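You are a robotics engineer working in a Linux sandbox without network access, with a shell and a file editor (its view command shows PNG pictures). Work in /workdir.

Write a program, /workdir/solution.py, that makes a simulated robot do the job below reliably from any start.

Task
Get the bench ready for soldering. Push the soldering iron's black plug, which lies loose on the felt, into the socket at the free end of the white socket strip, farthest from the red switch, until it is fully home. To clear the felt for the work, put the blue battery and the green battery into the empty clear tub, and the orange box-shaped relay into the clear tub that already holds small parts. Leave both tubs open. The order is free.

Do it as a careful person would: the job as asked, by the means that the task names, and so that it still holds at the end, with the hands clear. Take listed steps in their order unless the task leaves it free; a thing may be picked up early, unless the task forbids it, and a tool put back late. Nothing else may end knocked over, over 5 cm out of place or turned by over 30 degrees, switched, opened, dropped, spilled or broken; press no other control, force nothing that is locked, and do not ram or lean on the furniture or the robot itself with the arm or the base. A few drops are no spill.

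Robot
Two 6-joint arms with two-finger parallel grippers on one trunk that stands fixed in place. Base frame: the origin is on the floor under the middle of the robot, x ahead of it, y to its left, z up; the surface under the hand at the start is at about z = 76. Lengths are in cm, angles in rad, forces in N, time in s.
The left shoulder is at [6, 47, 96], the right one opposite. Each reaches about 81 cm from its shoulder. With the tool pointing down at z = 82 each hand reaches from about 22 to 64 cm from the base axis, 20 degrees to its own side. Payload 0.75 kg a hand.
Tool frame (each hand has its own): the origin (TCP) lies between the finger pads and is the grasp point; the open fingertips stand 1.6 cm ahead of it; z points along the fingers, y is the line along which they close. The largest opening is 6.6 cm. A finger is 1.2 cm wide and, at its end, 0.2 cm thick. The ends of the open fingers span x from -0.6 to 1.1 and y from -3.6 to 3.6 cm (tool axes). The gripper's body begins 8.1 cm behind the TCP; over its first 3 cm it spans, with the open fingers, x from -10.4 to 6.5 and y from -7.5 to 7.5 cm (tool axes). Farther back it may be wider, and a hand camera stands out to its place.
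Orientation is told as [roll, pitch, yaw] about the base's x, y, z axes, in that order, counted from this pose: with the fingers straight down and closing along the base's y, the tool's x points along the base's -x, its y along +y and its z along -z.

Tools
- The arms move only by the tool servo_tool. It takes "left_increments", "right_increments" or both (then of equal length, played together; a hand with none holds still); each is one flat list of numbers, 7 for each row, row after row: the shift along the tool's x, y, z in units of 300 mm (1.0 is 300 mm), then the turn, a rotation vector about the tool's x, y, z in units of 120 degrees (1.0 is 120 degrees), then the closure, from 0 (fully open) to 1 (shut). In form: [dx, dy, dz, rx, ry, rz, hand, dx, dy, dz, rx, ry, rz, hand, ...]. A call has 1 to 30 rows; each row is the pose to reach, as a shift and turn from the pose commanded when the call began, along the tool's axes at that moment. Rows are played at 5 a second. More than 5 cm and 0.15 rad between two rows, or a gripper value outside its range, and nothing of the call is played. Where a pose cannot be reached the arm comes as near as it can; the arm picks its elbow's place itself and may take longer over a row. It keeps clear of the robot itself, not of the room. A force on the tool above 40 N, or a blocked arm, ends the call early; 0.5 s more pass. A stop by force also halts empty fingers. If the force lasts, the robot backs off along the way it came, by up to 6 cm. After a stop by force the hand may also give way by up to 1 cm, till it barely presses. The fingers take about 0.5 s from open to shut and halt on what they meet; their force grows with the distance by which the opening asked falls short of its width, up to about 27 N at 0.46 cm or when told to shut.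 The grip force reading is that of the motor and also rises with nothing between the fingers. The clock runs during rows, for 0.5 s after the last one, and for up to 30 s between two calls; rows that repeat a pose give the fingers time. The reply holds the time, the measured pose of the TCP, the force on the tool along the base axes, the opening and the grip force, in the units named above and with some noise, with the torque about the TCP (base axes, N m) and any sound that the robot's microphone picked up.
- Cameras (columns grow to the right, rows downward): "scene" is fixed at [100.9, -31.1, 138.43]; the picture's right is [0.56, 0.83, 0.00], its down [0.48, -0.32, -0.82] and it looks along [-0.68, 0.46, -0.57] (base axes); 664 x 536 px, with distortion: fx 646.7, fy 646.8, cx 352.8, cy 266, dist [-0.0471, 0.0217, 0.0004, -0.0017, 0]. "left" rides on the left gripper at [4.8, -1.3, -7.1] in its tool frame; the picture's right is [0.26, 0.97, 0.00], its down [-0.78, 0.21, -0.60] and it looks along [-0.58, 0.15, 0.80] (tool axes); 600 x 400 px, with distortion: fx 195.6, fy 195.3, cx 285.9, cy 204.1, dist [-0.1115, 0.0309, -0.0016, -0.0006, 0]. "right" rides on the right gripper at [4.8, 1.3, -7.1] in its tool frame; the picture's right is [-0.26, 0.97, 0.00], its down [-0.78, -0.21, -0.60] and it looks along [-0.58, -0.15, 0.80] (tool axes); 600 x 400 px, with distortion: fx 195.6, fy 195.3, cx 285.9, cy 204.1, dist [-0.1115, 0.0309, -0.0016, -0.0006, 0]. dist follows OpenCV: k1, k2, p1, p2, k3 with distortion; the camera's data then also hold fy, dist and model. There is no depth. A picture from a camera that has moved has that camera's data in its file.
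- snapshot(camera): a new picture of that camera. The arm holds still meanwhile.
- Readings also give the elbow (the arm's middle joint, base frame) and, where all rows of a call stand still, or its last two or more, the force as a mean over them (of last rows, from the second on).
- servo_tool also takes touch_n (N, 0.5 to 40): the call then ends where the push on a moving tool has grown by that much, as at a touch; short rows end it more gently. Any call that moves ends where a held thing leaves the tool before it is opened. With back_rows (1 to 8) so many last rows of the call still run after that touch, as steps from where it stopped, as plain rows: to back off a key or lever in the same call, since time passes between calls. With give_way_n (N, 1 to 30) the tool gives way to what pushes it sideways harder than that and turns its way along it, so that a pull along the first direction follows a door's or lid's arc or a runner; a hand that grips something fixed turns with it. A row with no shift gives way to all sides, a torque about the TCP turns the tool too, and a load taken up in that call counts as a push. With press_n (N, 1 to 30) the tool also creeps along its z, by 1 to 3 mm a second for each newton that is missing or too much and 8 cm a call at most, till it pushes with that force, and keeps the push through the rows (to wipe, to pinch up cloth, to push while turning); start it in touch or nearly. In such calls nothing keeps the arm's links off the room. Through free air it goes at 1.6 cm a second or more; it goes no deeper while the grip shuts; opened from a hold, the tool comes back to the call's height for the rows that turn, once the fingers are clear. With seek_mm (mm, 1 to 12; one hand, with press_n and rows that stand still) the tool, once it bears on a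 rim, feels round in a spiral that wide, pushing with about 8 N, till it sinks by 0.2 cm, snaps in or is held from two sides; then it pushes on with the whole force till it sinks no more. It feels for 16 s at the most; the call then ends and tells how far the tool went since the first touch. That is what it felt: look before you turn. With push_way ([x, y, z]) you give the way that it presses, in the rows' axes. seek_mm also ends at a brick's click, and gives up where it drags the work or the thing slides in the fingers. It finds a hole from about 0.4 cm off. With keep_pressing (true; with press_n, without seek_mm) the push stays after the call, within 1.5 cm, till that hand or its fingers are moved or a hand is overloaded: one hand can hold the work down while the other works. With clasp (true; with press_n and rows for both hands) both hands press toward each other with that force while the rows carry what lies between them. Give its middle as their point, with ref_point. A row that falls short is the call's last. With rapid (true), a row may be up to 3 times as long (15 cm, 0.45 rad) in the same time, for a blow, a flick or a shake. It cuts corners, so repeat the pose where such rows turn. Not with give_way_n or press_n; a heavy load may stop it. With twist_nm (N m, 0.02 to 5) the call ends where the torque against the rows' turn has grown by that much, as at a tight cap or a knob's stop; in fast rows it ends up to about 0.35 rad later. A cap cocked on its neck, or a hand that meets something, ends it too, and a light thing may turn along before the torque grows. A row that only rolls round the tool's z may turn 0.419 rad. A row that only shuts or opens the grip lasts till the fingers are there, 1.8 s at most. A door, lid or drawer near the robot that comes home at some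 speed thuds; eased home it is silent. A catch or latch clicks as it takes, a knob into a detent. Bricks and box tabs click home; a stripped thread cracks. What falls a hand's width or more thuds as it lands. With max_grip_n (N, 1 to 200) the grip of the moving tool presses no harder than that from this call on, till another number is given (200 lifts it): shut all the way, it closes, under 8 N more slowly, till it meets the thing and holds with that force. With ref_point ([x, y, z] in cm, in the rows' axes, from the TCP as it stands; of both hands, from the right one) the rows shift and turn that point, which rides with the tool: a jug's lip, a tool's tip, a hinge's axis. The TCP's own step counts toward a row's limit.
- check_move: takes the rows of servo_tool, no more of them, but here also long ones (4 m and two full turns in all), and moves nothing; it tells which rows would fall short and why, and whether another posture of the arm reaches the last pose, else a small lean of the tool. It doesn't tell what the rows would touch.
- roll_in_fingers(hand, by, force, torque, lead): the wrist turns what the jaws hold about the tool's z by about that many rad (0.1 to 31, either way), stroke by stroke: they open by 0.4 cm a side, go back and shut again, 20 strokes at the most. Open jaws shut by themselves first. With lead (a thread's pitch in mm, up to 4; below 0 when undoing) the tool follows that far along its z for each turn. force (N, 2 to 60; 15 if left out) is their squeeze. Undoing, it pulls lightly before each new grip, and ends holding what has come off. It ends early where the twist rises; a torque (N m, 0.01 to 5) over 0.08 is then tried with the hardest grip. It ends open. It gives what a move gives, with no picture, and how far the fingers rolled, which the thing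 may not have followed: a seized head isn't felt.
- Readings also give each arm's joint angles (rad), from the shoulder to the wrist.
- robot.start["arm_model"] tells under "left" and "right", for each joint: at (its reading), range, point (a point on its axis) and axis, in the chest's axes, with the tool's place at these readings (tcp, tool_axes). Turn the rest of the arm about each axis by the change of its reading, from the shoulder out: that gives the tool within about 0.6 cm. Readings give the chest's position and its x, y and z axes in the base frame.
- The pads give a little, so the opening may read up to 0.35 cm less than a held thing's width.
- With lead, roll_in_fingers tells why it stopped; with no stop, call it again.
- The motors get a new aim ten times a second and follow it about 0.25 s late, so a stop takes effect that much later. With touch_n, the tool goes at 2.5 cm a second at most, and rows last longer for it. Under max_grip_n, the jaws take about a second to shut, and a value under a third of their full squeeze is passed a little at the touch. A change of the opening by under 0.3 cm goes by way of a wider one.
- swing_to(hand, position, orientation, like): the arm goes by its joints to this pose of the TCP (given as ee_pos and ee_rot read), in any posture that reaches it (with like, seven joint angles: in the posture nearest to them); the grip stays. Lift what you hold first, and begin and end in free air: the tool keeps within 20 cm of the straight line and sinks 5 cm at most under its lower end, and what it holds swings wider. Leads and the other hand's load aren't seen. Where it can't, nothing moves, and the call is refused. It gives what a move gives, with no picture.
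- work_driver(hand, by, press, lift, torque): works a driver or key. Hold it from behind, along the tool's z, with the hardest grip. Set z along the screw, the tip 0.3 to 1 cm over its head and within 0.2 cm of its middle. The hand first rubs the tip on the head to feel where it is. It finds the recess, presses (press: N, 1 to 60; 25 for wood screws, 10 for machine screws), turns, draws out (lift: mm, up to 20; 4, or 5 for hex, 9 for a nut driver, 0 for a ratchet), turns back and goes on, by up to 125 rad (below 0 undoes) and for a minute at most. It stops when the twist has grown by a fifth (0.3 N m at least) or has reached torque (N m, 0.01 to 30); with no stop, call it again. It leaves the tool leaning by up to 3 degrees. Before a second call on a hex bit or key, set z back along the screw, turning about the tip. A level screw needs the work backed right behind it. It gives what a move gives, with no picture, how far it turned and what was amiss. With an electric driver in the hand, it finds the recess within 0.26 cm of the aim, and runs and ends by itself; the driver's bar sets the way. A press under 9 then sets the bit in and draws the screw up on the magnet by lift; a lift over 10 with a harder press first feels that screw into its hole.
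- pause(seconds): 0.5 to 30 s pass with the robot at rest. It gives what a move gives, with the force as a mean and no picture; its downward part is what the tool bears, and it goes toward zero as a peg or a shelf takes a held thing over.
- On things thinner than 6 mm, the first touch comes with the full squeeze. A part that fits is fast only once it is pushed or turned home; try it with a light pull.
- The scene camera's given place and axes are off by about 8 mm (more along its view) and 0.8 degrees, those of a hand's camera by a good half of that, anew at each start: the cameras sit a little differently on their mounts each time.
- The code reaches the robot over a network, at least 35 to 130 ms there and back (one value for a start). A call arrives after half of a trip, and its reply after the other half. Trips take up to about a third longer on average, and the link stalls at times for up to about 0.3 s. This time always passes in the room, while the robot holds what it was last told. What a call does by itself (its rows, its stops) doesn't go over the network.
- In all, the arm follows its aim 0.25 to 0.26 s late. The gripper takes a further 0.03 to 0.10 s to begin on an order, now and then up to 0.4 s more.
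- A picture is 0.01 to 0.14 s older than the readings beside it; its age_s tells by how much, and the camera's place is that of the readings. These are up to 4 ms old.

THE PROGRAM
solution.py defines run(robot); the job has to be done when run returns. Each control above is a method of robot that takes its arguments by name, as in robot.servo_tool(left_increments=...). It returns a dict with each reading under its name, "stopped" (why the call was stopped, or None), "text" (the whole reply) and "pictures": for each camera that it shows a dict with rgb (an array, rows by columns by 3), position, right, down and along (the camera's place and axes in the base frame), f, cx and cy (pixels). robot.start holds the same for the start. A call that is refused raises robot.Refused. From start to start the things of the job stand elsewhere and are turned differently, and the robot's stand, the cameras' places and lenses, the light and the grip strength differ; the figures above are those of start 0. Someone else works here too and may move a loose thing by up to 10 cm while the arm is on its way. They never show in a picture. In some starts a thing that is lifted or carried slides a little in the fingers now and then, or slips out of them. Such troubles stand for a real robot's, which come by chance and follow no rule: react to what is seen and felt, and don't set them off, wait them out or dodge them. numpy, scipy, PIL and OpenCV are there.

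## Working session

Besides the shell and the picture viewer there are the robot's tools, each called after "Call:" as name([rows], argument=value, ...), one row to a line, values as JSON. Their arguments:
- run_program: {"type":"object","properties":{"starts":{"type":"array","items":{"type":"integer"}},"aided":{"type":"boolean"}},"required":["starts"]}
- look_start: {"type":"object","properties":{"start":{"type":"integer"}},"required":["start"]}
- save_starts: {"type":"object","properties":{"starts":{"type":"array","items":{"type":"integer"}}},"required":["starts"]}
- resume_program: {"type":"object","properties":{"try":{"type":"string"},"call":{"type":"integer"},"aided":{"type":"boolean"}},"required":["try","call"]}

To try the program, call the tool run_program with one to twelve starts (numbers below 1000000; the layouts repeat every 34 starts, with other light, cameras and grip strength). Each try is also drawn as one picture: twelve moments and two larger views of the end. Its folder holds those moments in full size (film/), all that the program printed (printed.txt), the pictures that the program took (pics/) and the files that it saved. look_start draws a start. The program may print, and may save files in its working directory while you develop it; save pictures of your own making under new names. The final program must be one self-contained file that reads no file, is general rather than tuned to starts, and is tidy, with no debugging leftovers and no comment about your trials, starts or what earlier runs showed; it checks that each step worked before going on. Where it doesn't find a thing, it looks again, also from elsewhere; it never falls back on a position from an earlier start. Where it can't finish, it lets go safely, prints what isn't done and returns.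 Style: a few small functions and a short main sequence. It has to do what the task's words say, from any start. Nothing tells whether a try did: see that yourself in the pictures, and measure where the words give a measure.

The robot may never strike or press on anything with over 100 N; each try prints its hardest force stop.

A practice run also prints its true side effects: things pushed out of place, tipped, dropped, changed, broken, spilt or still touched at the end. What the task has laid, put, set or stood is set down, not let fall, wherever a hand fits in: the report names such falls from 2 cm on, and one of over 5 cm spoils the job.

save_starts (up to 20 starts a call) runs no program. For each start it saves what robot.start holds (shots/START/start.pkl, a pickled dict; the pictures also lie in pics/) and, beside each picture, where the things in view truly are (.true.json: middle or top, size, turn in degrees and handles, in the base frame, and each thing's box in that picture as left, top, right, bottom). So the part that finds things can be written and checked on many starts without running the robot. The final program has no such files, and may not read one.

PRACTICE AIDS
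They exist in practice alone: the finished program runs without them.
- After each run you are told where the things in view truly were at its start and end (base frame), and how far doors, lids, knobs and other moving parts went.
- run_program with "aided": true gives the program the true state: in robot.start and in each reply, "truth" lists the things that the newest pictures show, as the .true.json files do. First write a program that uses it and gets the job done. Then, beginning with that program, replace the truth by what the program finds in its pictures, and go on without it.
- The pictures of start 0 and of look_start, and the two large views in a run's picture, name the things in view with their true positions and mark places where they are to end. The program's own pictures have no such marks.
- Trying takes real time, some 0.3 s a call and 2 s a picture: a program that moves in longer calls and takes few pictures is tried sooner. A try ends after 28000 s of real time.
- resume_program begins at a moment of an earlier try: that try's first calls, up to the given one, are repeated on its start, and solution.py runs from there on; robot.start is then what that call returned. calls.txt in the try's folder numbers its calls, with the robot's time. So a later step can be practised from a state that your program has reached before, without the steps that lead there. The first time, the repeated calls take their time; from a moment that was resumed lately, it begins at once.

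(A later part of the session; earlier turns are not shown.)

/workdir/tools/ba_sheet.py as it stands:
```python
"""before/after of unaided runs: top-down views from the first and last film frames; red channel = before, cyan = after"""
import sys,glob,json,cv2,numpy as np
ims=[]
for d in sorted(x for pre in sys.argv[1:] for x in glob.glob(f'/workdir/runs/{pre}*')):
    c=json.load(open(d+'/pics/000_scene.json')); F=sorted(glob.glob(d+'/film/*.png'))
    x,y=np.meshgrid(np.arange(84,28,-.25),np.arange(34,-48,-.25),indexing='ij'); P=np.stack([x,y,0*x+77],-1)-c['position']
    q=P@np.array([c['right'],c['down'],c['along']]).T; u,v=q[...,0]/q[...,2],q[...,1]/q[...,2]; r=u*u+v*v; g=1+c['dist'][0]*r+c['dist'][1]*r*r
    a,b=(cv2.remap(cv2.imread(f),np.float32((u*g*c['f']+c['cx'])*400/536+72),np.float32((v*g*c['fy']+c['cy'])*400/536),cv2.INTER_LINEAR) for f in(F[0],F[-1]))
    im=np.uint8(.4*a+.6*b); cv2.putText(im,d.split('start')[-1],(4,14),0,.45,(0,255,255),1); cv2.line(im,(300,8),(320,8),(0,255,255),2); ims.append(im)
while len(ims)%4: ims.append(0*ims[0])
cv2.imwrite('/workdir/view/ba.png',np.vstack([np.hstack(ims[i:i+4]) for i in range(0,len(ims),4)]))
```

Call:
run_program(starts=[1043,1044,1045,1046,1047,1048,1049,1050,1051,1052,1053])

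```text
start 1043: the program ran to its end; ended at 428 s after 308 calls; force stops 0; side effects: none; picture: runs/032_start1043/film.png
truly, at the start (base frame, cm): soldering iron plug middle [47.6, -0.4, 78.0], turned 11.0 degrees; socket middle [65.0, 19.0, 79.6], turned 90.0 degrees; penlight battery middle [38.2, 4.1, 76.7], turned 74.0 degrees; lidded spare tub middle [48.5, 26.3, 78.7], turned -121.0 degrees; penlight battery middle [53.2, 11.5, 76.7], turned -95.0 degrees; orange power relay middle [36.2, -24.5, 77.0], turned 108.0 degrees; clear parts tub middle [49.0, -11.0, 78.8], turned 90.0 degrees; small yellow transformer middle [46.4, -10.1, 77.0], turned 55.0 degrees; blue relay middle [49.1, -11.1, 78.3], turned -128.0 degrees; black capacitor middle [47.3, -13.3, 77.0], turned -145.0 degrees; dark green capacitor middle [47.1, -8.5, 77.0], turned 90.0 degrees; pale yellow disc capacitor middle [48.5, -8.9, 77.6], turned 109.0 degrees; dark purple capacitor middle [48.1, -10.8, 77.0], turned 140.0 degrees; black transistor middle [49.0, -13.8, 76.6], turned 140.0 degrees; dark grey inductor middle [48.7, -8.8, 76.9], turned 90.0 degrees; long black capacitor middle [49.9, -11.5, 77.0], turned 142.0 degrees
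truly, at the end (base frame, cm): soldering iron plug middle [65.8, 19.0, 80.4], turned 90.0 degrees; socket middle [65.0, 19.0, 79.6], turned 90.0 degrees; penlight battery middle [48.9, 26.3, 77.1], turned 159.0 degrees; lidded spare tub middle [48.7, 26.4, 78.7], turned -122.0 degrees; penlight battery middle [49.4, 27.7, 78.0], turned -98.0 degrees; orange power relay middle [49.9, -12.5, 78.2], turned -127.0 degrees; clear parts tub middle [49.1, -11.0, 78.8], turned 90.0 degrees; cross screwdriver middle [35.0, -45.0, 77.5], turned 90.0 degrees; fume fan middle [44.0, 64.5, 95.9], turned 0.0 degrees; fume fan cord middle [52.8, 47.1, 77.0]; black capacitor middle [47.3, -13.3, 77.0], turned -144.0 degrees; steel tweezers middle [59.2, -35.5, 76.4], turned 90.0 degrees; tweezers leg middle [59.8, -36.3, 76.4], turned to -0.0 degrees (shut 0.0, open 5.0); small yellow transformer middle [46.4, -10.1, 77.0], turned 52.0 degrees; blue relay middle [48.6, -10.5, 78.2], turned -127.0 degrees; small yellow capacitor middle [50.9, -13.7, 76.6], turned 125.0 degrees
truly, parts that move: fume fan vanes turns from 0 (shut) to 180 (open) degrees: -0 at the start, -0 to -0 on the way, -0 at the end; tweezers leg turns from 0 (shut) to 5 (open) degrees: -0 at the start, -0 to -0 on the way, -0 at the end; fume fan speed dial turns from 0 (shut) to 120 (open) degrees: 0 at the start, 0 to 0 on the way, 0 at the end; bench mains switch turns from -12 (shut) to 12 (open) degrees: -12 at the start, -12 to -12 on the way, -12 at the end; multimeter dial turns from 0 (shut) to 180 (open) degrees: 0 at the start, 0 to 0 on the way, 0 at the end; bottom right parts cabinet drawer slides from 0 (shut) to 125 (open) mm: 0 at the start, 0 to 0 on the way, 0 at the end
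The bench is ready.

start 1044: the program ran to its end; ended at 388 s after 287 calls; force stops 0; side effects: none; picture: runs/032_start1044/film.png
truly, at the start (base frame, cm): soldering iron plug middle [52.9, 8.5, 78.1], turned -68.0 degrees; socket middle [65.0, 19.0, 79.6], turned 90.0 degrees; penlight battery middle [46.9, -0.8, 76.7], turned 173.0 degrees; lidded spare tub middle [38.9, 20.8, 78.7], turned -23.0 degrees; penlight battery middle [52.7, 19.4, 76.7], turned -152.0 degrees; orange power relay middle [44.5, -26.0, 77.0], turned -115.0 degrees; clear parts tub middle [49.0, -11.0, 78.8], turned 90.0 degrees; blue relay middle [49.1, -11.1, 78.3], turned -128.0 degrees; small yellow transformer middle [46.4, -10.2, 77.0], turned 55.0 degrees; black capacitor middle [47.3, -13.3, 77.0], turned -145.0 degrees; dark green capacitor middle [47.1, -8.5, 77.0], turned 90.0 degrees; pale yellow disc capacitor middle [48.5, -8.9, 77.6], turned 109.0 degrees; dark purple capacitor middle [48.1, -10.8, 77.0], turned 140.0 degrees; black transistor middle [49.0, -13.8, 76.6], turned 140.0 degrees; long black capacitor middle [49.9, -11.5, 77.0], turned 142.0 degrees; grey box fuse middle [50.1, -14.0, 76.6], turned 70.0 degrees
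truly, at the end (base frame, cm): soldering iron plug middle [64.2, 19.0, 80.4], turned -90.0 degrees; socket middle [65.0, 19.0, 79.6], turned 90.0 degrees; penlight battery middle [39.8, 20.0, 77.1], turned 140.0 degrees; lidded spare tub middle [39.0, 20.7, 78.7], turned -23.0 degrees; penlight battery middle [38.9, 20.6, 78.4], turned 140.0 degrees; orange power relay middle [49.2, -10.9, 80.1], turned -70.0 degrees; clear parts tub middle [49.0, -11.0, 78.8], turned 90.0 degrees; cross screwdriver middle [35.0, -45.0, 77.5], turned 90.0 degrees; fume fan middle [44.0, 64.5, 95.9], turned 0.0 degrees; fume fan cord middle [52.9, 47.1, 77.0]; steel tweezers middle [59.2, -35.5, 76.4], turned 90.0 degrees; tweezers leg middle [59.8, -36.4, 76.4], turned to -0.0 degrees (shut 0.0, open 5.0); grey box fuse middle [50.2, -14.0, 76.6], turned 70.0 degrees; small yellow transformer middle [46.4, -10.2, 77.0], turned 55.0 degrees; black flux brush middle [56.9, -22.8, 76.4], turned 93.0 degrees; dark purple capacitor middle [48.2, -10.8, 77.0], turned 140.0 degrees
truly, parts that move: fume fan vanes turns from 0 (shut) to 180 (open) degrees: -0 at the start, -0 to -0 on the way, -0 at the end; tweezers leg turns from 0 (shut) to 5 (open) degrees: -0 at the start, -0 to -0 on the way, -0 at the end; fume fan speed dial turns from 0 (shut) to 120 (open) degrees: 0 at the start, 0 to 0 on the way, 0 at the end; bench mains switch turns from -12 (shut) to 12 (open) degrees: -12 at the start, -12 to -12 on the way, -12 at the end; multimeter dial turns from 0 (shut) to 180 (open) degrees: 0 at the start, 0 to 0 on the way, 0 at the end
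The bench is ready.

start 1045: the program ran to its end; ended at 458 s after 322 calls; force stops 0; side effects: none; picture: runs/032_start1045/film.png
truly, at the start (base frame, cm): soldering iron plug middle [52.4, 1.6, 78.1], turned 49.0 degrees; socket middle [65.0, 19.0, 79.6], turned 90.0 degrees; penlight battery middle [35.4, 5.5, 76.7], turned -162.0 degrees; lidded spare tub middle [37.5, 16.2, 78.7], turned -129.0 degrees; penlight battery middle [56.9, 19.3, 76.7], turned -146.0 degrees; orange power relay middle [53.4, -27.8, 77.0], turned 63.0 degrees; clear parts tub middle [49.0, -11.0, 78.8], turned 90.0 degrees; small yellow transformer middle [46.4, -10.2, 77.0], turned 55.0 degrees; blue relay middle [49.1, -11.1, 78.3], turned -128.0 degrees; dark green capacitor middle [47.1, -8.5, 77.0], turned 90.0 degrees; pale yellow disc capacitor middle [48.5, -8.9, 77.6], turned 109.0 degrees; black capacitor middle [47.3, -13.3, 77.0], turned -145.0 degrees; dark purple capacitor middle [48.1, -10.8, 77.0], turned 140.0 degrees; dark grey inductor middle [48.7, -8.8, 76.9], turned 90.0 degrees; long black capacitor middle [49.9, -11.5, 77.0], turned 142.0 degrees; black transistor middle [49.0, -13.8, 76.6], turned 140.0 degrees
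truly, at the end (base frame, cm): soldering iron plug middle [65.8, 19.0, 80.4], turned 90.0 degrees; socket middle [65.0, 19.0, 79.6], turned 90.0 degrees; penlight battery middle [38.2, 15.9, 77.1], turned 140.0 degrees; lidded spare tub middle [37.6, 16.1, 78.7], turned -129.0 degrees; penlight battery middle [37.1, 14.8, 78.0], turned 73.0 degrees; orange power relay middle [49.1, -10.6, 80.1], turned -150.0 degrees; clear parts tub middle [49.1, -11.0, 78.8], turned 90.0 degrees; cross screwdriver middle [35.0, -45.0, 77.5], turned 90.0 degrees; fume fan speed dial middle [44.0, 57.5, 80.7], turned to 0.0 degrees (shut 0.0, open 120.0); fume fan middle [44.0, 64.5, 95.9], turned 0.0 degrees; third right parts cabinet drawer middle [11.5, 70.9, 102.2], slid to 0.0 (shut 0.0, open 12.5); second right parts cabinet drawer middle [11.5, 70.9, 109.5], slid to 0.0 (shut 0.0, open 12.5); fume fan cord middle [52.9, 47.1, 77.0]; bottom right parts cabinet drawer middle [11.5, 70.9, 94.9], slid to 0.0 (shut 0.0, open 12.5); black capacitor middle [47.4, -13.3, 77.0], turned -145.0 degrees; black transistor middle [49.0, -13.7, 76.6], turned 140.0 degrees
truly, parts that move: fume fan vanes turns from 0 (shut) to 180 (open) degrees: -0 at the start, -0 to -0 on the way, -0 at the end; tweezers leg turns from 0 (shut) to 5 (open) degrees: -0 at the start, -0 to -0 on the way, -0 at the end; fume fan speed dial turns from 0 (shut) to 120 (open) degrees: 0 at the start, 0 to 0 on the way, 0 at the end; third right parts cabinet drawer slides from 0 (shut) to 125 (open) mm: 0 at the start, 0 to 0 on the way, 0 at the end; second right parts cabinet drawer slides from 0 (shut) to 125 (open) mm: 0 at the start, 0 to 0 on the way, 0 at the end; bottom right parts cabinet drawer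 slides from 0 (shut) to 125 (open) mm: 0 at the start, 0 to 0 on the way, 0 at the end; bench mains switch turns from -12 (shut) to 12 (open) degrees: -12 at the start, -12 to -12 on the way, -12 at the end; multimeter dial turns from 0 (shut) to 180 (open) degrees: 0 at the start, 0 to 0 on the way, 0 at the end
plug: the left arm stopped short: stopped in row 8 (left hand): the held thing left the tool; the commanded pose is now the measured one
The bench is ready.

start 1046: the program ran to its end; ended at 406 s after 303 calls; force stops 0; side effects: none; picture: runs/032_start1046/film.png
truly, at the start (base frame, cm): soldering iron plug middle [56.4, 10.0, 78.1], turned 58.0 degrees; socket middle [65.0, 19.0, 79.6], turned 90.0 degrees; penlight battery middle [37.1, 17.9, 76.7], turned -90.0 degrees; lidded spare tub middle [46.9, 19.9, 78.7], turned 92.0 degrees; penlight battery middle [48.5, 5.5, 76.7], turned 32.0 degrees; orange power relay middle [35.6, -13.5, 77.0], turned -115.0 degrees; clear parts tub middle [49.0, -11.0, 78.8], turned 90.0 degrees; fume fan vanes middle [44.0, 60.3, 102.5], turned to -0.0 degrees (shut 0.0, open 180.0); fume fan plug middle [64.2, 36.6, 80.4], turned -90.0 degrees; fume fan cord middle [52.8, 47.1, 77.0]; small yellow transformer middle [46.4, -10.1, 77.0], turned 55.0 degrees; dark green capacitor middle [47.1, -8.5, 77.0], turned 90.0 degrees; blue relay middle [49.1, -11.1, 78.3], turned -128.0 degrees; pale yellow disc capacitor middle [48.5, -8.9, 77.6], turned 109.0 degrees; black capacitor middle [47.3, -13.3, 77.0], turned -145.0 degrees; dark purple capacitor middle [48.1, -10.8, 77.0], turned 140.0 degrees
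truly, at the end (base frame, cm): soldering iron plug middle [65.8, 19.0, 80.4], turned 90.0 degrees; socket middle [65.0, 19.0, 79.6], turned 90.0 degrees; penlight battery middle [44.4, 28.0, 77.1], turned -19.0 degrees; lidded spare tub middle [44.5, 28.1, 78.7], turned 86.0 degrees; penlight battery middle [44.7, 28.0, 78.4], turned -99.0 degrees; orange power relay middle [49.1, -10.3, 80.0], turned -9.0 degrees; clear parts tub middle [49.1, -10.9, 78.8], turned 90.0 degrees; cross screwdriver middle [35.0, -45.0, 77.5], turned 90.0 degrees; fume fan middle [44.0, 64.5, 95.9], turned 0.0 degrees; fume fan cord middle [52.8, 47.1, 77.0]; steel tweezers middle [59.2, -35.5, 76.4], turned 90.0 degrees; tweezers leg middle [59.8, -36.3, 76.4], turned to -0.0 degrees (shut 0.0, open 5.0); grey box fuse middle [50.2, -14.0, 76.6], turned 70.0 degrees; small yellow transformer middle [46.5, -10.1, 77.0], turned 55.0 degrees; black flux brush middle [56.9, -22.8, 76.4], turned 93.0 degrees; long black capacitor middle [50.0, -11.3, 77.0], turned 142.0 degrees
truly, parts that move: fume fan vanes turns from 0 (shut) to 180 (open) degrees: -0 at the start, -0 to -0 on the way, -0 at the end; fume fan speed dial turns from 0 (shut) to 120 (open) degrees: 0 at the start, 0 to 0 on the way, 0 at the end; tweezers leg turns from 0 (shut) to 5 (open) degrees: -0 at the start, -0 to -0 on the way, -0 at the end; multimeter dial turns from 0 (shut) to 180 (open) degrees: 0 at the start, 0 to 0 on the way, 0 at the end; bench mains switch turns from -12 (shut) to 12 (open) degrees: -12 at the start, -12 to -12 on the way, -12 at the end
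The bench is ready.

start 1047: the program ran to its end; ended at 427 s after 298 calls; force stops 0; side effects: none; picture: runs/032_start1047/film.png
truly, at the start (base frame, cm): soldering iron plug middle [46.8, 1.0, 78.1], turned -28.0 degrees; socket middle [65.0, 19.0, 79.6], turned 90.0 degrees; penlight battery middle [32.5, 5.2, 76.7], turned -96.0 degrees; lidded spare tub middle [42.0, 30.1, 78.7], turned -179.0 degrees; penlight battery middle [54.4, 22.4, 76.7], turned 2.0 degrees; orange power relay middle [39.6, -9.0, 77.0], turned -171.0 degrees; clear parts tub middle [49.0, -11.0, 78.8], turned 90.0 degrees; small yellow transformer middle [46.4, -10.2, 77.0], turned 55.0 degrees; blue relay middle [49.1, -11.1, 78.3], turned -128.0 degrees; pale yellow disc capacitor middle [48.5, -8.9, 77.6], turned 109.0 degrees; black capacitor middle [47.3, -13.3, 77.0], turned -145.0 degrees; dark purple capacitor middle [48.1, -10.8, 77.0], turned 140.0 degrees; dark grey inductor middle [48.7, -8.8, 76.9], turned 90.0 degrees; long black capacitor middle [49.9, -11.5, 77.0], turned 142.0 degrees; red film capacitor middle [50.1, -8.1, 76.7], turned 160.0 degrees; grey box fuse middle [50.1, -14.0, 76.6], turned 70.0 degrees
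truly, at the end (base frame, cm): soldering iron plug middle [65.8, 19.0, 80.4], turned 90.0 degrees; socket middle [65.0, 19.0, 79.6], turned 90.0 degrees; penlight battery middle [41.8, 30.2, 77.1], turned -20.0 degrees; lidded spare tub middle [42.3, 30.0, 78.7], turned -179.0 degrees; penlight battery middle [41.6, 28.5, 77.9], turned -107.0 degrees; orange power relay middle [49.0, -10.3, 80.0], turned 9.0 degrees; clear parts tub middle [49.0, -11.0, 78.8], turned 90.0 degrees; fume fan vanes middle [44.0, 60.3, 102.5], turned to -0.0 degrees (shut 0.0, open 180.0); cross screwdriver middle [35.0, -45.0, 77.5], turned 90.0 degrees; fume fan middle [44.0, 64.5, 95.9], turned 0.0 degrees; fume fan cord middle [52.9, 47.1, 77.0]; steel tweezers middle [59.2, -35.5, 76.4], turned 90.0 degrees; small yellow transformer middle [46.4, -10.1, 77.0], turned 55.0 degrees; tweezers leg middle [59.8, -36.4, 76.4], turned to -0.0 degrees (shut 0.0, open 5.0); black flux brush middle [56.9, -22.8, 76.4], turned 93.0 degrees; long black capacitor middle [49.9, -11.3, 77.0], turned 142.0 degrees
truly, parts that move: fume fan vanes turns from 0 (shut) to 180 (open) degrees: -0 at the start, -0 to -0 on the way, -0 at the end; tweezers leg turns from 0 (shut) to 5 (open) degrees: -0 at the start, -0 to -0 on the way, -0 at the end; fume fan speed dial turns from 0 (shut) to 120 (open) degrees: 0 at the start, 0 to 0 on the way, 0 at the end; bottom right parts cabinet drawer slides from 0 (shut) to 125 (open) mm: 0 at the start, 0 to 0 on the way, 0 at the end; multimeter dial turns from 0 (shut) to 180 (open) degrees: 0 at the start, 0 to 0 on the way, 0 at the end; bench mains switch turns from -12 (shut) to 12 (open) degrees: -12 at the start, -12 to -12 on the way, -12 at the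 end
The bench is ready.

start 1048: the program ran to its end; ended at 470 s after 348 calls; force stops 0; side effects: none; picture: runs/032_start1048/film.png
truly, at the start (base frame, cm): soldering iron plug middle [43.2, 0.7, 78.1], turned -58.0 degrees; socket middle [65.0, 14.0, 79.6], turned 90.0 degrees; penlight battery middle [30.2, 7.3, 76.7], turned -87.0 degrees; lidded spare tub middle [40.0, 17.8, 78.7], turned -13.0 degrees; penlight battery middle [50.2, 21.1, 76.7], turned -18.0 degrees; orange power relay middle [43.5, -30.5, 77.0], turned 74.0 degrees; clear parts tub middle [49.0, -16.0, 78.8], turned 90.0 degrees; small yellow transformer middle [46.4, -15.2, 77.0], turned 55.0 degrees; dark green capacitor middle [47.1, -13.5, 77.0], turned 90.0 degrees; pale yellow disc capacitor middle [48.5, -13.9, 77.6], turned 109.0 degrees; blue relay middle [49.1, -16.1, 78.3], turned -128.0 degrees; dark purple capacitor middle [48.1, -15.8, 77.0], turned 140.0 degrees; black capacitor middle [47.3, -18.3, 77.0], turned -145.0 degrees; red film capacitor middle [50.1, -13.1, 76.7], turned 160.0 degrees; long black capacitor middle [49.9, -16.5, 77.0], turned 142.0 degrees; eight-pin chip middle [51.1, -14.1, 76.6], turned 140.0 degrees
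truly, at the end (base frame, cm): soldering iron plug middle [64.2, 14.0, 80.4], turned -90.0 degrees; socket middle [65.0, 14.0, 79.6], turned 90.0 degrees; penlight battery middle [40.0, 17.7, 77.1], turned -41.0 degrees; lidded spare tub middle [40.1, 17.7, 78.7], turned -13.0 degrees; penlight battery middle [40.1, 17.7, 78.4], turned -121.0 degrees; orange power relay middle [50.0, -15.6, 80.1], turned 109.0 degrees; clear parts tub middle [49.1, -16.0, 78.8], turned 90.0 degrees; fume fan vanes middle [44.0, 55.3, 102.5], turned to -0.0 degrees (shut 0.0, open 180.0); cross screwdriver middle [35.0, -50.0, 77.5], turned 90.0 degrees; fume fan speed dial middle [44.0, 52.5, 80.7], turned to 0.0 degrees (shut 0.0, open 120.0); fume fan middle [44.0, 59.5, 95.9], turned 0.0 degrees; third right parts cabinet drawer middle [11.5, 65.9, 102.2], slid to 0.0 (shut 0.0, open 12.5); second right parts cabinet drawer middle [11.5, 65.9, 109.5], slid to 0.0 (shut 0.0, open 12.5); bottom right parts cabinet drawer middle [11.5, 65.9, 94.9], slid to 0.0 (shut 0.0, open 12.5); fume fan cord middle [52.9, 42.1, 77.0]; black capacitor middle [47.4, -18.3, 77.0], turned -145.0 degrees
truly, parts that move: fume fan vanes turns from 0 (shut) to 180 (open) degrees: -0 at the start, -0 to -0 on the way, -0 at the end; tweezers leg turns from 0 (shut) to 5 (open) degrees: -0 at the start, -0 to -0 on the way, -0 at the end; fume fan speed dial turns from 0 (shut) to 120 (open) degrees: 0 at the start, 0 to 0 on the way, 0 at the end; bottom right parts cabinet drawer slides from 0 (shut) to 125 (open) mm: 0 at the start, 0 to 0 on the way, 0 at the end; third third parts cabinet drawer slides from 0 (shut) to 125 (open) mm: 0 at the start, 0 to 0 on the way, 0 at the end; bench mains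 switch turns from -12 (shut) to 12 (open) degrees: -12 at the start, -12 to -12 on the way, -12 at the end; multimeter dial turns from 0 (shut) to 180 (open) degrees: 0 at the start, 0 to 0 on the way, 0 at the end; third right parts cabinet drawer slides from 0 (shut) to 125 (open) mm: 0 at the start, 0 to 0 on the way, 0 at the end
The bench is ready.

start 1049: the simulator could not run this start; take another

start 1050: the program ran to its end; ended at 381 s after 283 calls; force stops 0; side effects: none; picture: runs/032_start1050/film.png
truly, at the start (base frame, cm): soldering iron plug middle [47.7, 0.7, 78.1], turned -180.0 degrees; socket middle [65.0, 19.0, 79.6], turned 90.0 degrees; penlight battery middle [32.9, 2.6, 76.7], turned -26.0 degrees; lidded spare tub middle [45.9, 12.6, 78.7], turned 168.0 degrees; penlight battery middle [52.7, 27.1, 76.7], turned -42.0 degrees; orange power relay middle [38.6, -14.0, 77.0], turned -129.0 degrees; clear parts tub middle [49.0, -11.0, 78.8], turned 90.0 degrees; small yellow transformer middle [46.4, -10.2, 77.0], turned 55.0 degrees; blue relay middle [49.1, -11.1, 78.3], turned -128.0 degrees; black capacitor middle [47.3, -13.3, 77.0], turned -145.0 degrees; dark green capacitor middle [47.1, -8.5, 77.0], turned 90.0 degrees; pale yellow disc capacitor middle [48.5, -8.9, 77.6], turned 109.0 degrees; dark purple capacitor middle [48.1, -10.8, 77.0], turned 140.0 degrees; black transistor middle [49.0, -13.8, 76.6], turned 140.0 degrees; long black capacitor middle [49.9, -11.5, 77.0], turned 142.0 degrees; red film capacitor middle [50.1, -8.1, 76.7], turned 160.0 degrees
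truly, at the end (base frame, cm): soldering iron plug middle [64.2, 19.0, 80.4], turned -90.0 degrees; socket middle [65.0, 19.0, 79.6], turned 90.0 degrees; penlight battery middle [46.1, 12.4, 77.1], turned -40.0 degrees; lidded spare tub middle [46.0, 12.5, 78.7], turned 168.0 degrees; penlight battery middle [46.1, 12.7, 78.4], turned 40.0 degrees; orange power relay middle [49.3, -10.7, 80.1], turned -30.0 degrees; clear parts tub middle [49.1, -11.0, 78.8], turned 90.0 degrees; fume fan vanes middle [44.0, 60.3, 102.5], turned to -0.0 degrees (shut 0.0, open 180.0); cross screwdriver middle [35.0, -45.0, 77.5], turned 90.0 degrees; fume fan speed dial middle [44.0, 57.5, 80.7], turned to 0.0 degrees (shut 0.0, open 120.0); fume fan middle [44.0, 64.5, 95.9], turned 0.0 degrees; fume fan cord middle [52.9, 47.1, 77.0]; bottom right parts cabinet drawer middle [11.5, 70.9, 94.9], slid to 0.0 (shut 0.0, open 12.5); black capacitor middle [47.4, -13.3, 77.0], turned -145.0 degrees; black transistor middle [49.0, -13.7, 76.6], turned 140.0 degrees; steel tweezers middle [59.2, -35.5, 76.4], turned 90.0 degrees
truly, parts that move: fume fan vanes turns from 0 (shut) to 180 (open) degrees: -0 at the start, -0 to -0 on the way, -0 at the end; tweezers leg turns from 0 (shut) to 5 (open) degrees: -0 at the start, -0 to -0 on the way, -0 at the end; fume fan speed dial turns from 0 (shut) to 120 (open) degrees: 0 at the start, 0 to 0 on the way, 0 at the end; bottom right parts cabinet drawer slides from 0 (shut) to 125 (open) mm: 0 at the start, 0 to 0 on the way, 0 at the end; bench mains switch turns from -12 (shut) to 12 (open) degrees: -12 at the start, -12 to -12 on the way, -12 at the end; multimeter dial turns from 0 (shut) to 180 (open) degrees: 0 at the start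, 0 to 0 on the way, 0 at the end
The bench is ready.

start 1051: the program ran to its end; ended at 389 s after 283 calls; force stops 0; side effects: none; picture: runs/032_start1051/film.png
truly, at the start (base frame, cm): soldering iron plug middle [55.4, 15.5, 78.1], turned 6.0 degrees; socket middle [65.0, 19.0, 79.6], turned 90.0 degrees; penlight battery middle [30.9, 8.9, 76.7], turned 58.0 degrees; lidded spare tub middle [50.3, 26.2, 78.7], turned -102.0 degrees; penlight battery middle [42.1, 6.5, 76.7], turned -37.0 degrees; orange power relay middle [32.9, -9.6, 77.0], turned -44.0 degrees; clear parts tub middle [49.0, -11.0, 78.8], turned 90.0 degrees; small yellow transformer middle [46.4, -10.2, 77.0], turned 55.0 degrees; dark green capacitor middle [47.1, -8.5, 77.0], turned 90.0 degrees; pale yellow disc capacitor middle [48.5, -8.9, 77.6], turned 109.0 degrees; blue relay middle [49.1, -11.1, 78.3], turned -128.0 degrees; dark purple capacitor middle [48.1, -10.8, 77.0], turned 140.0 degrees; dark grey inductor middle [48.7, -8.8, 76.9], turned 90.0 degrees; black capacitor middle [47.3, -13.3, 77.0], turned -145.0 degrees; red film capacitor middle [50.1, -8.1, 76.7], turned 160.0 degrees; long black capacitor middle [49.9, -11.5, 77.0], turned 142.0 degrees
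truly, at the end (base frame, cm): soldering iron plug middle [65.8, 19.0, 80.4], turned 90.0 degrees; socket middle [65.0, 19.0, 79.6], turned 90.0 degrees; penlight battery middle [49.6, 26.3, 77.1], turned 160.0 degrees; lidded spare tub middle [50.2, 26.3, 78.7], turned -102.0 degrees; penlight battery middle [50.2, 26.2, 78.4], turned -100.0 degrees; orange power relay middle [49.1, -10.7, 80.1], turned 70.0 degrees; clear parts tub middle [49.1, -11.0, 78.8], turned 90.0 degrees; cross screwdriver middle [35.0, -45.0, 77.5], turned 90.0 degrees; fume fan cord middle [52.9, 47.1, 77.0]; black capacitor middle [47.4, -13.3, 77.0], turned -145.0 degrees; black transistor middle [49.0, -13.7, 76.6], turned 140.0 degrees; steel tweezers middle [59.2, -35.5, 76.4], turned 90.0 degrees; tweezers leg middle [59.8, -36.4, 76.4], turned to -0.0 degrees (shut 0.0, open 5.0); small yellow transformer middle [46.5, -10.1, 77.0], turned 55.0 degrees; blue relay middle [49.2, -10.9, 78.3], turned -128.0 degrees; black flux brush middle [56.9, -22.8, 76.4], turned 93.0 degrees
truly, parts that move: fume fan vanes turns from 0 (shut) to 180 (open) degrees: -0 at the start, -0 to -0 on the way, -0 at the end; tweezers leg turns from 0 (shut) to 5 (open) degrees: -0 at the start, -0 to -0 on the way, -0 at the end; fume fan speed dial turns from 0 (shut) to 120 (open) degrees: 0 at the start, 0 to 0 on the way, 0 at the end; multimeter dial turns from 0 (shut) to 180 (open) degrees: 0 at the start, 0 to 0 on the way, 0 at the end; bench mains switch turns from -12 (shut) to 12 (open) degrees: -12 at the start, -12 to -12 on the way, -12 at the end; bottom right parts cabinet drawer slides from 0 (shut) to 125 (open) mm: 0 at the start, 0 to 0 on the way, 0 at the end
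The bench is ready.

start 1052: the program ran to its end; ended at 471 s after 339 calls; force stops 0; side effects: none; picture: runs/032_start1052/film.png
truly, at the start (base frame, cm): soldering iron plug middle [60.0, 10.3, 77.9], turned -21.0 degrees; socket middle [65.0, 19.0, 79.6], turned 90.0 degrees; penlight battery middle [38.3, -6.4, 76.7], turned -60.0 degrees; lidded spare tub middle [36.6, 24.3, 78.7], turned 149.0 degrees; penlight battery middle [52.3, 19.9, 76.7], turned -17.0 degrees; orange power relay middle [49.4, -31.3, 77.0], turned -147.0 degrees; clear parts tub middle [49.0, -11.0, 78.8], turned 90.0 degrees; small yellow transformer middle [46.4, -10.2, 77.0], turned 55.0 degrees; blue relay middle [49.1, -11.1, 78.3], turned -128.0 degrees; dark green capacitor middle [47.1, -8.5, 77.0], turned 90.0 degrees; black capacitor middle [47.3, -13.3, 77.0], turned -145.0 degrees; pale yellow disc capacitor middle [48.5, -8.9, 77.6], turned 109.0 degrees; dark purple capacitor middle [48.1, -10.8, 77.0], turned 140.0 degrees; black transistor middle [49.0, -13.8, 76.6], turned 140.0 degrees; long black capacitor middle [49.9, -11.5, 77.0], turned 142.0 degrees; black flux brush middle [56.9, -22.8, 76.4], turned 93.0 degrees
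truly, at the end (base frame, cm): soldering iron plug middle [65.8, 19.0, 80.4], turned 90.0 degrees; socket middle [65.0, 19.0, 79.6], turned 90.0 degrees; penlight battery middle [38.2, 24.1, 77.1], turned -50.0 degrees; lidded spare tub middle [36.8, 24.2, 78.7], turned 147.0 degrees; penlight battery middle [35.6, 23.5, 77.1], turned -62.0 degrees; orange power relay middle [48.9, -11.4, 80.1], turned -30.0 degrees; clear parts tub middle [49.0, -10.9, 78.8], turned 90.0 degrees; cross screwdriver middle [35.0, -45.0, 77.5], turned 90.0 degrees; fume fan cord middle [52.9, 47.1, 77.0]; steel tweezers middle [59.2, -35.5, 76.4], turned 90.0 degrees; black transistor middle [49.0, -13.7, 76.6], turned 140.0 degrees; tweezers leg middle [59.8, -36.4, 76.4], turned to -0.0 degrees (shut 0.0, open 5.0); fume fan plug middle [64.2, 36.6, 80.4], turned -90.0 degrees; small yellow transformer middle [46.5, -10.1, 77.0], turned 55.0 degrees; blue relay middle [49.2, -10.8, 78.3], turned -128.0 degrees; black flux brush middle [56.9, -22.8, 76.4], turned 93.0 degrees
truly, parts that move: fume fan vanes turns from 0 (shut) to 180 (open) degrees: -0 at the start, -0 to -0 on the way, -0 at the end; tweezers leg turns from 0 (shut) to 5 (open) degrees: -0 at the start, -0 to -0 on the way, -0 at the end; fume fan speed dial turns from 0 (shut) to 120 (open) degrees: 0 at the start, 0 to 0 on the way, 0 at the end; bench mains switch turns from -12 (shut) to 12 (open) degrees: -12 at the start, -12 to -12 on the way, -12 at the end; multimeter dial turns from 0 (shut) to 180 (open) degrees: 0 at the start, 0 to 0 on the way, 0 at the end; bottom right parts cabinet drawer slides from 0 (shut) to 125 (open) mm: 0 at the start, 0 to 0 on the way, 0 at the end
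The bench is ready.

start 1053: the program ran to its end; ended at 399 s after 284 calls; force stops 0; side effects: none; picture: runs/032_start1053/film.png
truly, at the start (base frame, cm): soldering iron plug middle [56.5, 10.8, 78.1], turned 47.0 degrees; socket middle [65.0, 19.0, 79.6], turned 90.0 degrees; penlight battery middle [38.8, -2.9, 76.7], turned 122.0 degrees; lidded spare tub middle [52.3, 28.5, 78.7], turned 84.0 degrees; penlight battery middle [39.6, 19.7, 76.7], turned -167.0 degrees; orange power relay middle [36.2, -22.7, 77.0], turned -169.0 degrees; clear parts tub middle [49.0, -11.0, 78.8], turned 90.0 degrees; small yellow transformer middle [46.4, -10.1, 77.0], turned 55.0 degrees; dark green capacitor middle [47.1, -8.5, 77.0], turned 90.0 degrees; blue relay middle [49.1, -11.1, 78.3], turned -128.0 degrees; pale yellow disc capacitor middle [48.5, -8.9, 77.6], turned 109.0 degrees; black capacitor middle [47.3, -13.3, 77.0], turned -145.0 degrees; dark purple capacitor middle [48.1, -10.8, 77.0], turned 140.0 degrees; dark grey inductor middle [48.7, -8.8, 76.9], turned 90.0 degrees; long black capacitor middle [49.9, -11.5, 77.0], turned 142.0 degrees; red film capacitor middle [50.1, -8.1, 76.7], turned 160.0 degrees
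truly, at the end (base frame, cm): soldering iron plug middle [65.8, 19.0, 80.4], turned 90.0 degrees; socket middle [65.0, 19.0, 79.6], turned 90.0 degrees; penlight battery middle [53.3, 28.2, 77.1], turned 160.0 degrees; lidded spare tub middle [52.4, 28.5, 78.7], turned 84.0 degrees; penlight battery middle [52.4, 28.6, 78.4], turned 159.0 degrees; orange power relay middle [49.0, -10.6, 80.1], turned 150.0 degrees; clear parts tub middle [49.0, -10.9, 78.8], turned 90.0 degrees; fume fan vanes middle [44.0, 60.3, 102.5], turned to -0.0 degrees (shut 0.0, open 180.0); cross screwdriver middle [35.0, -45.0, 77.5], turned 90.0 degrees; fume fan speed dial middle [44.0, 57.5, 80.7], turned to 0.0 degrees (shut 0.0, open 120.0); fume fan middle [44.0, 64.5, 95.9], turned 0.0 degrees; third right parts cabinet drawer middle [11.5, 70.9, 102.2], slid to 0.0 (shut 0.0, open 12.5); second right parts cabinet drawer middle [11.5, 70.9, 109.5], slid to 0.0 (shut 0.0, open 12.5); fume fan cord middle [52.8, 47.1, 77.0]; bottom right parts cabinet drawer middle [11.5, 70.9, 94.9], slid to 0.0 (shut 0.0, open 12.5); top right parts cabinet drawer middle [11.5, 70.9, 116.8], slid to 0.0 (shut 0.0, open 12.5)
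truly, parts that move: fume fan vanes turns from 0 (shut) to 180 (open) degrees: -0 at the start, -0 to -0 on the way, -0 at the end; fume fan speed dial turns from 0 (shut) to 120 (open) degrees: 0 at the start, 0 to 0 on the way, 0 at the end; tweezers leg turns from 0 (shut) to 5 (open) degrees: -0 at the start, -0 to -0 on the way, -0 at the end; third right parts cabinet drawer slides from 0 (shut) to 125 (open) mm: 0 at the start, 0 to 0 on the way, 0 at the end; second right parts cabinet drawer slides from 0 (shut) to 125 (open) mm: 0 at the start, 0 to 0 on the way, 0 at the end; bottom right parts cabinet drawer slides from 0 (shut) to 125 (open) mm: 0 at the start, 0 to 0 on the way, 0 at the end; top right parts cabinet drawer slides from 0 (shut) to 125 (open) mm: 0 at the start, 0 to 0 on the way, 0 at the end; bench mains switch turns from -12 (shut) to 12 (open) degrees: -12 at the start, -12 to -12 on the way, -12 at the end
The bench is ready.
```

```bash
cd /workdir && cmp solution.py bak/final_a.py && echo "solution = final_a"; python tools/ba_sheet.py 032; ls runs/032_start1046/film
```

```text
solution = final_a
00_0s.png
01_25s.png
02_42s.png
03_84s.png
04_104s.png
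05_133s.png
06_158s.png
07_196s.png
08_231s.png
09_288s.png
10_338s.png
11_406s.png
```

View /workdir/view/ba.png

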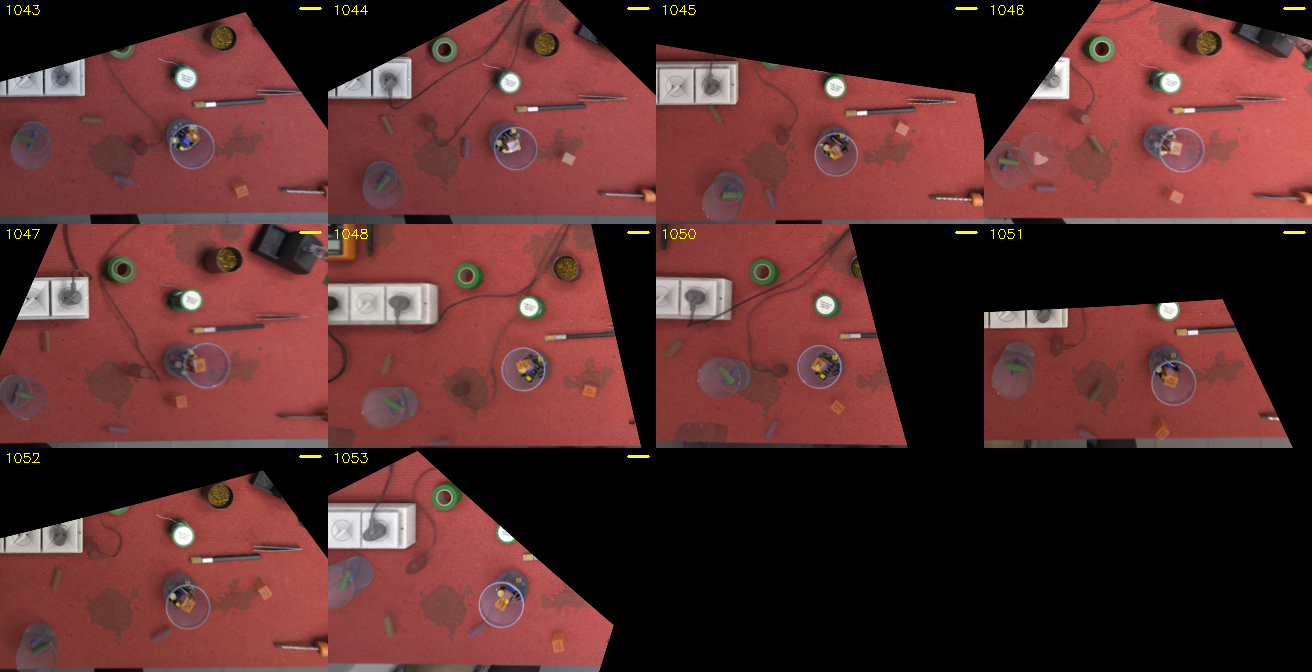

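View /workdir/runs/032_start1046/film.png

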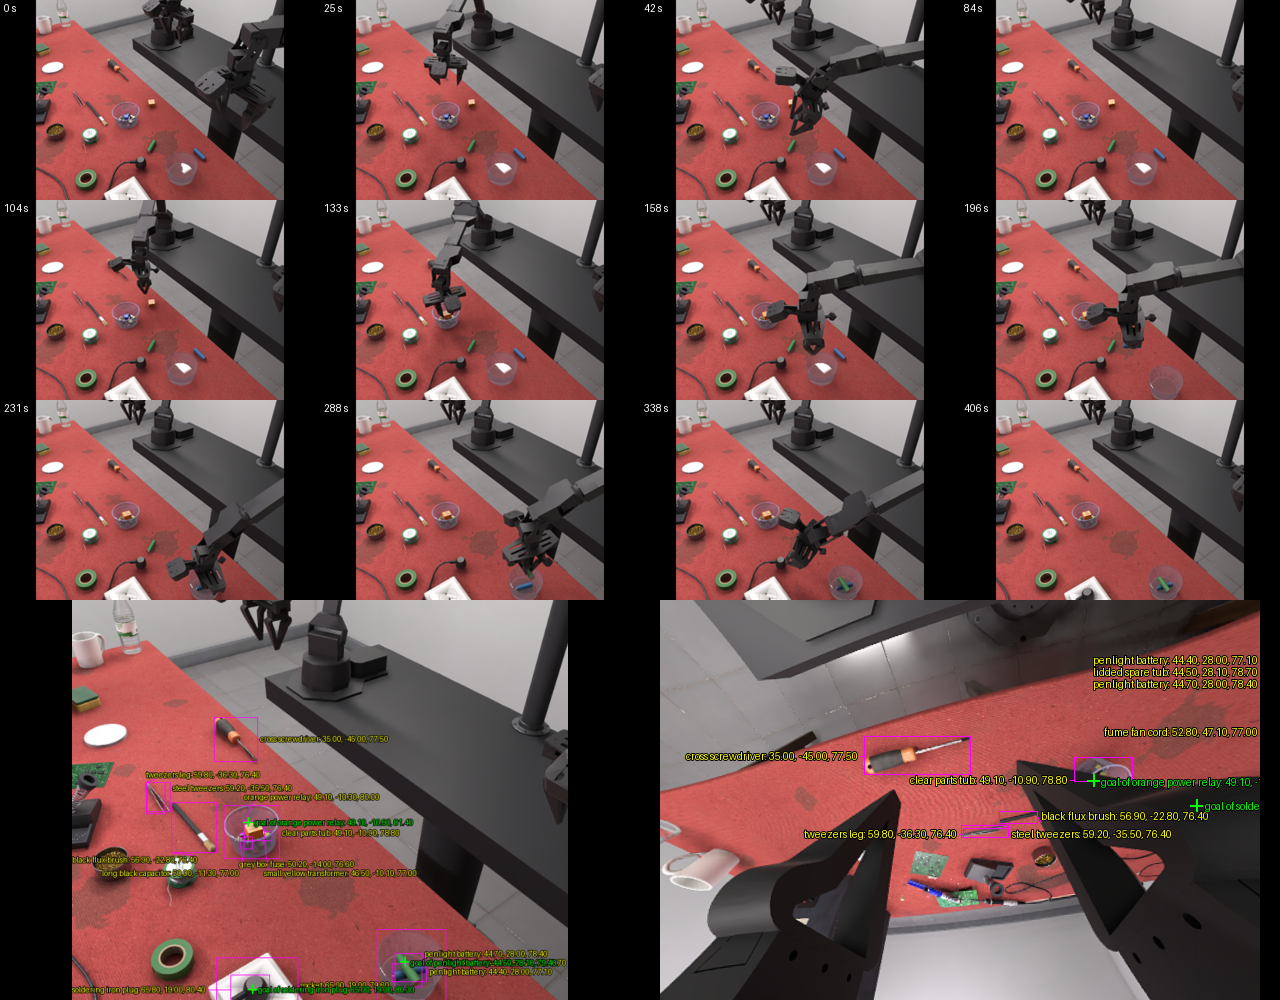

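```bash
cd /workdir; cmp solution.py bak/final_a.py && echo same; ls -d */032_start1046* 032_start1046* 2>/dev/null; d=$(ls -d */032_start1046* 2>/dev/null | head -1); ls $d; ls $d/pics | head -150; cat $d/printed.txt; cut -c1-220 $d/calls.txt | awk 'NR>40 && NR<130'
```

```text
same
runs/032_start1046
calls.txt
film
film.png
pics
printed.txt
solution.py
000_left.json
000_left.png
000_right.json
000_right.png
000_scene.json
000_scene.png
006_right.json
006_right.png
008_right.json
008_right.png
010_right.json
010_right.png
013_right.json
013_right.png
015_right.json
015_right.png
017_right.json
017_right.png
020_right.json
020_right.png
022_right.json
022_right.png
025_right.json
025_right.png
027_right.json
027_right.png
030_right.json
030_right.png
034_left.json
034_left.png
036_left.json
036_left.png
038_left.json
038_left.png
041_left.json
041_left.png
043_left.json
043_left.png
045_left.json
045_left.png
048_left.json
048_left.png
050_left.json
050_left.png
053_left.json
053_left.png
055_left.json
055_left.png
058_left.json
058_left.png
062_right.json
062_right.png
065_right.json
065_right.png
067_right.json
067_right.png
069_right.json
069_right.png
072_right.json
072_right.png
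074_right.json
074_right.png
078_right.json
078_right.png
097_right.json
097_right.png
114_right.json
114_right.png
116_right.json
116_right.png
119_right.json
119_right.png
122_left.json
122_left.png
125_left.json
125_left.png
127_left.json
127_left.png
129_left.json
129_left.png
131_left.json
131_left.png
134_left.json
134_left.png
137_left.json
137_left.png
155_left.json
155_left.png
157_left.json
157_left.png
160_left.json
160_left.png
162_left.json
162_left.png
164_left.json
164_left.png
166_left.json
166_left.png
168_left.json
168_left.png
171_left.json
171_left.png
173_left.json
173_left.png
175_left.json
175_left.png
177_left.json
177_left.png
200_left.json
200_left.png
202_left.json
202_left.png
204_left.json
204_left.png
207_left.json
207_left.png
209_left.json
209_left.png
211_left.json
211_left.png
213_left.json
213_left.png
215_left.json
215_left.png
217_left.json
217_left.png
221_left.json
221_left.png
239_left.json
239_left.png
260_left.json
260_left.png
262_left.json
262_left.png
264_left.json
264_left.png
266_left.json
266_left.png
268_left.json
268_left.png
270_left.json
270_left.png
273_left.json
273_left.png
275_left.json
275_left.png
277_left.json
277_left.png
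279_left.json
279_left.png
The bench is ready.
41 51.3 s servo_tool
42 51.4 s snapshot
43 54.4 s servo_tool
44 54.4 s snapshot
45 56.8 s servo_tool
46 56.9 s snapshot
47 60.5 s servo_tool
48 60.5 s snapshot
49 84.4 s servo_tool
50 88.2 s servo_tool
51 88.2 s snapshot
52 90.0 s servo_tool
53 90.1 s snapshot
54 91.8 s servo_tool
55 91.9 s snapshot
56 94.5 s servo_tool
57 94.6 s snapshot
58 96.4 s servo_tool
59 96.4 s snapshot
60 98.2 s servo_tool
61 98.2 s snapshot
62 100.1 s servo_tool
63 104.5 s servo_tool
64 104.5 s snapshot
65 105.7 s servo_tool
66 106.8 s servo_tool
67 108.2 s servo_tool
68 109.2 s servo_tool
69 110.1 s servo_tool
70 111.0 s servo_tool
71 112.0 s servo_tool
72 113.0 s servo_tool
73 113.9 s servo_tool
74 114.8 s servo_tool
75 116.4 s servo_tool
76 117.3 s servo_tool
77 119.1 s servo_tool
78 121.3 s servo_tool
79 125.9 s servo_tool
80 126.0 s snapshot
81 126.9 s servo_tool
82 127.9 s servo_tool
83 128.9 s servo_tool
84 130.8 s servo_tool
85 131.8 s servo_tool
86 132.7 s servo_tool
87 133.7 s servo_tool
88 134.6 s servo_tool
89 135.6 s servo_tool
90 136.6 s servo_tool
91 138.1 s servo_tool
92 139.9 s servo_tool
93 141.6 s servo_tool
94 144.8 s servo_tool
95 144.9 s snapshot
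96 146.7 s servo_tool
97 146.7 s snapshot
98 148.5 s servo_tool
99 148.5 s snapshot
100 152.4 s servo_tool
101 155.9 s servo_tool
102 155.9 s snapshot
103 157.7 s servo_tool
104 157.7 s snapshot
105 159.5 s servo_tool
106 159.6 s snapshot
107 162.8 s servo_tool
108 162.8 s snapshot
109 164.6 s servo_tool
110 164.7 s snapshot
111 166.5 s servo_tool
112 166.5 s snapshot
113 168.8 s servo_tool
114 172.4 s servo_tool
115 172.7 s snapshot
116 173.8 s servo_tool
117 175.0 s servo_tool
118 176.3 s servo_tool
119 177.3 s servo_tool
120 178.3 s servo_tool
121 179.2 s servo_tool
122 180.2 s servo_tool
123 181.1 s servo_tool
124 182.1 s servo_tool
125 183.1 s servo_tool
126 184.8 s servo_tool
127 185.8 s servo_tool
128 187.5 s servo_tool
129 189.8 s servo_tool
```

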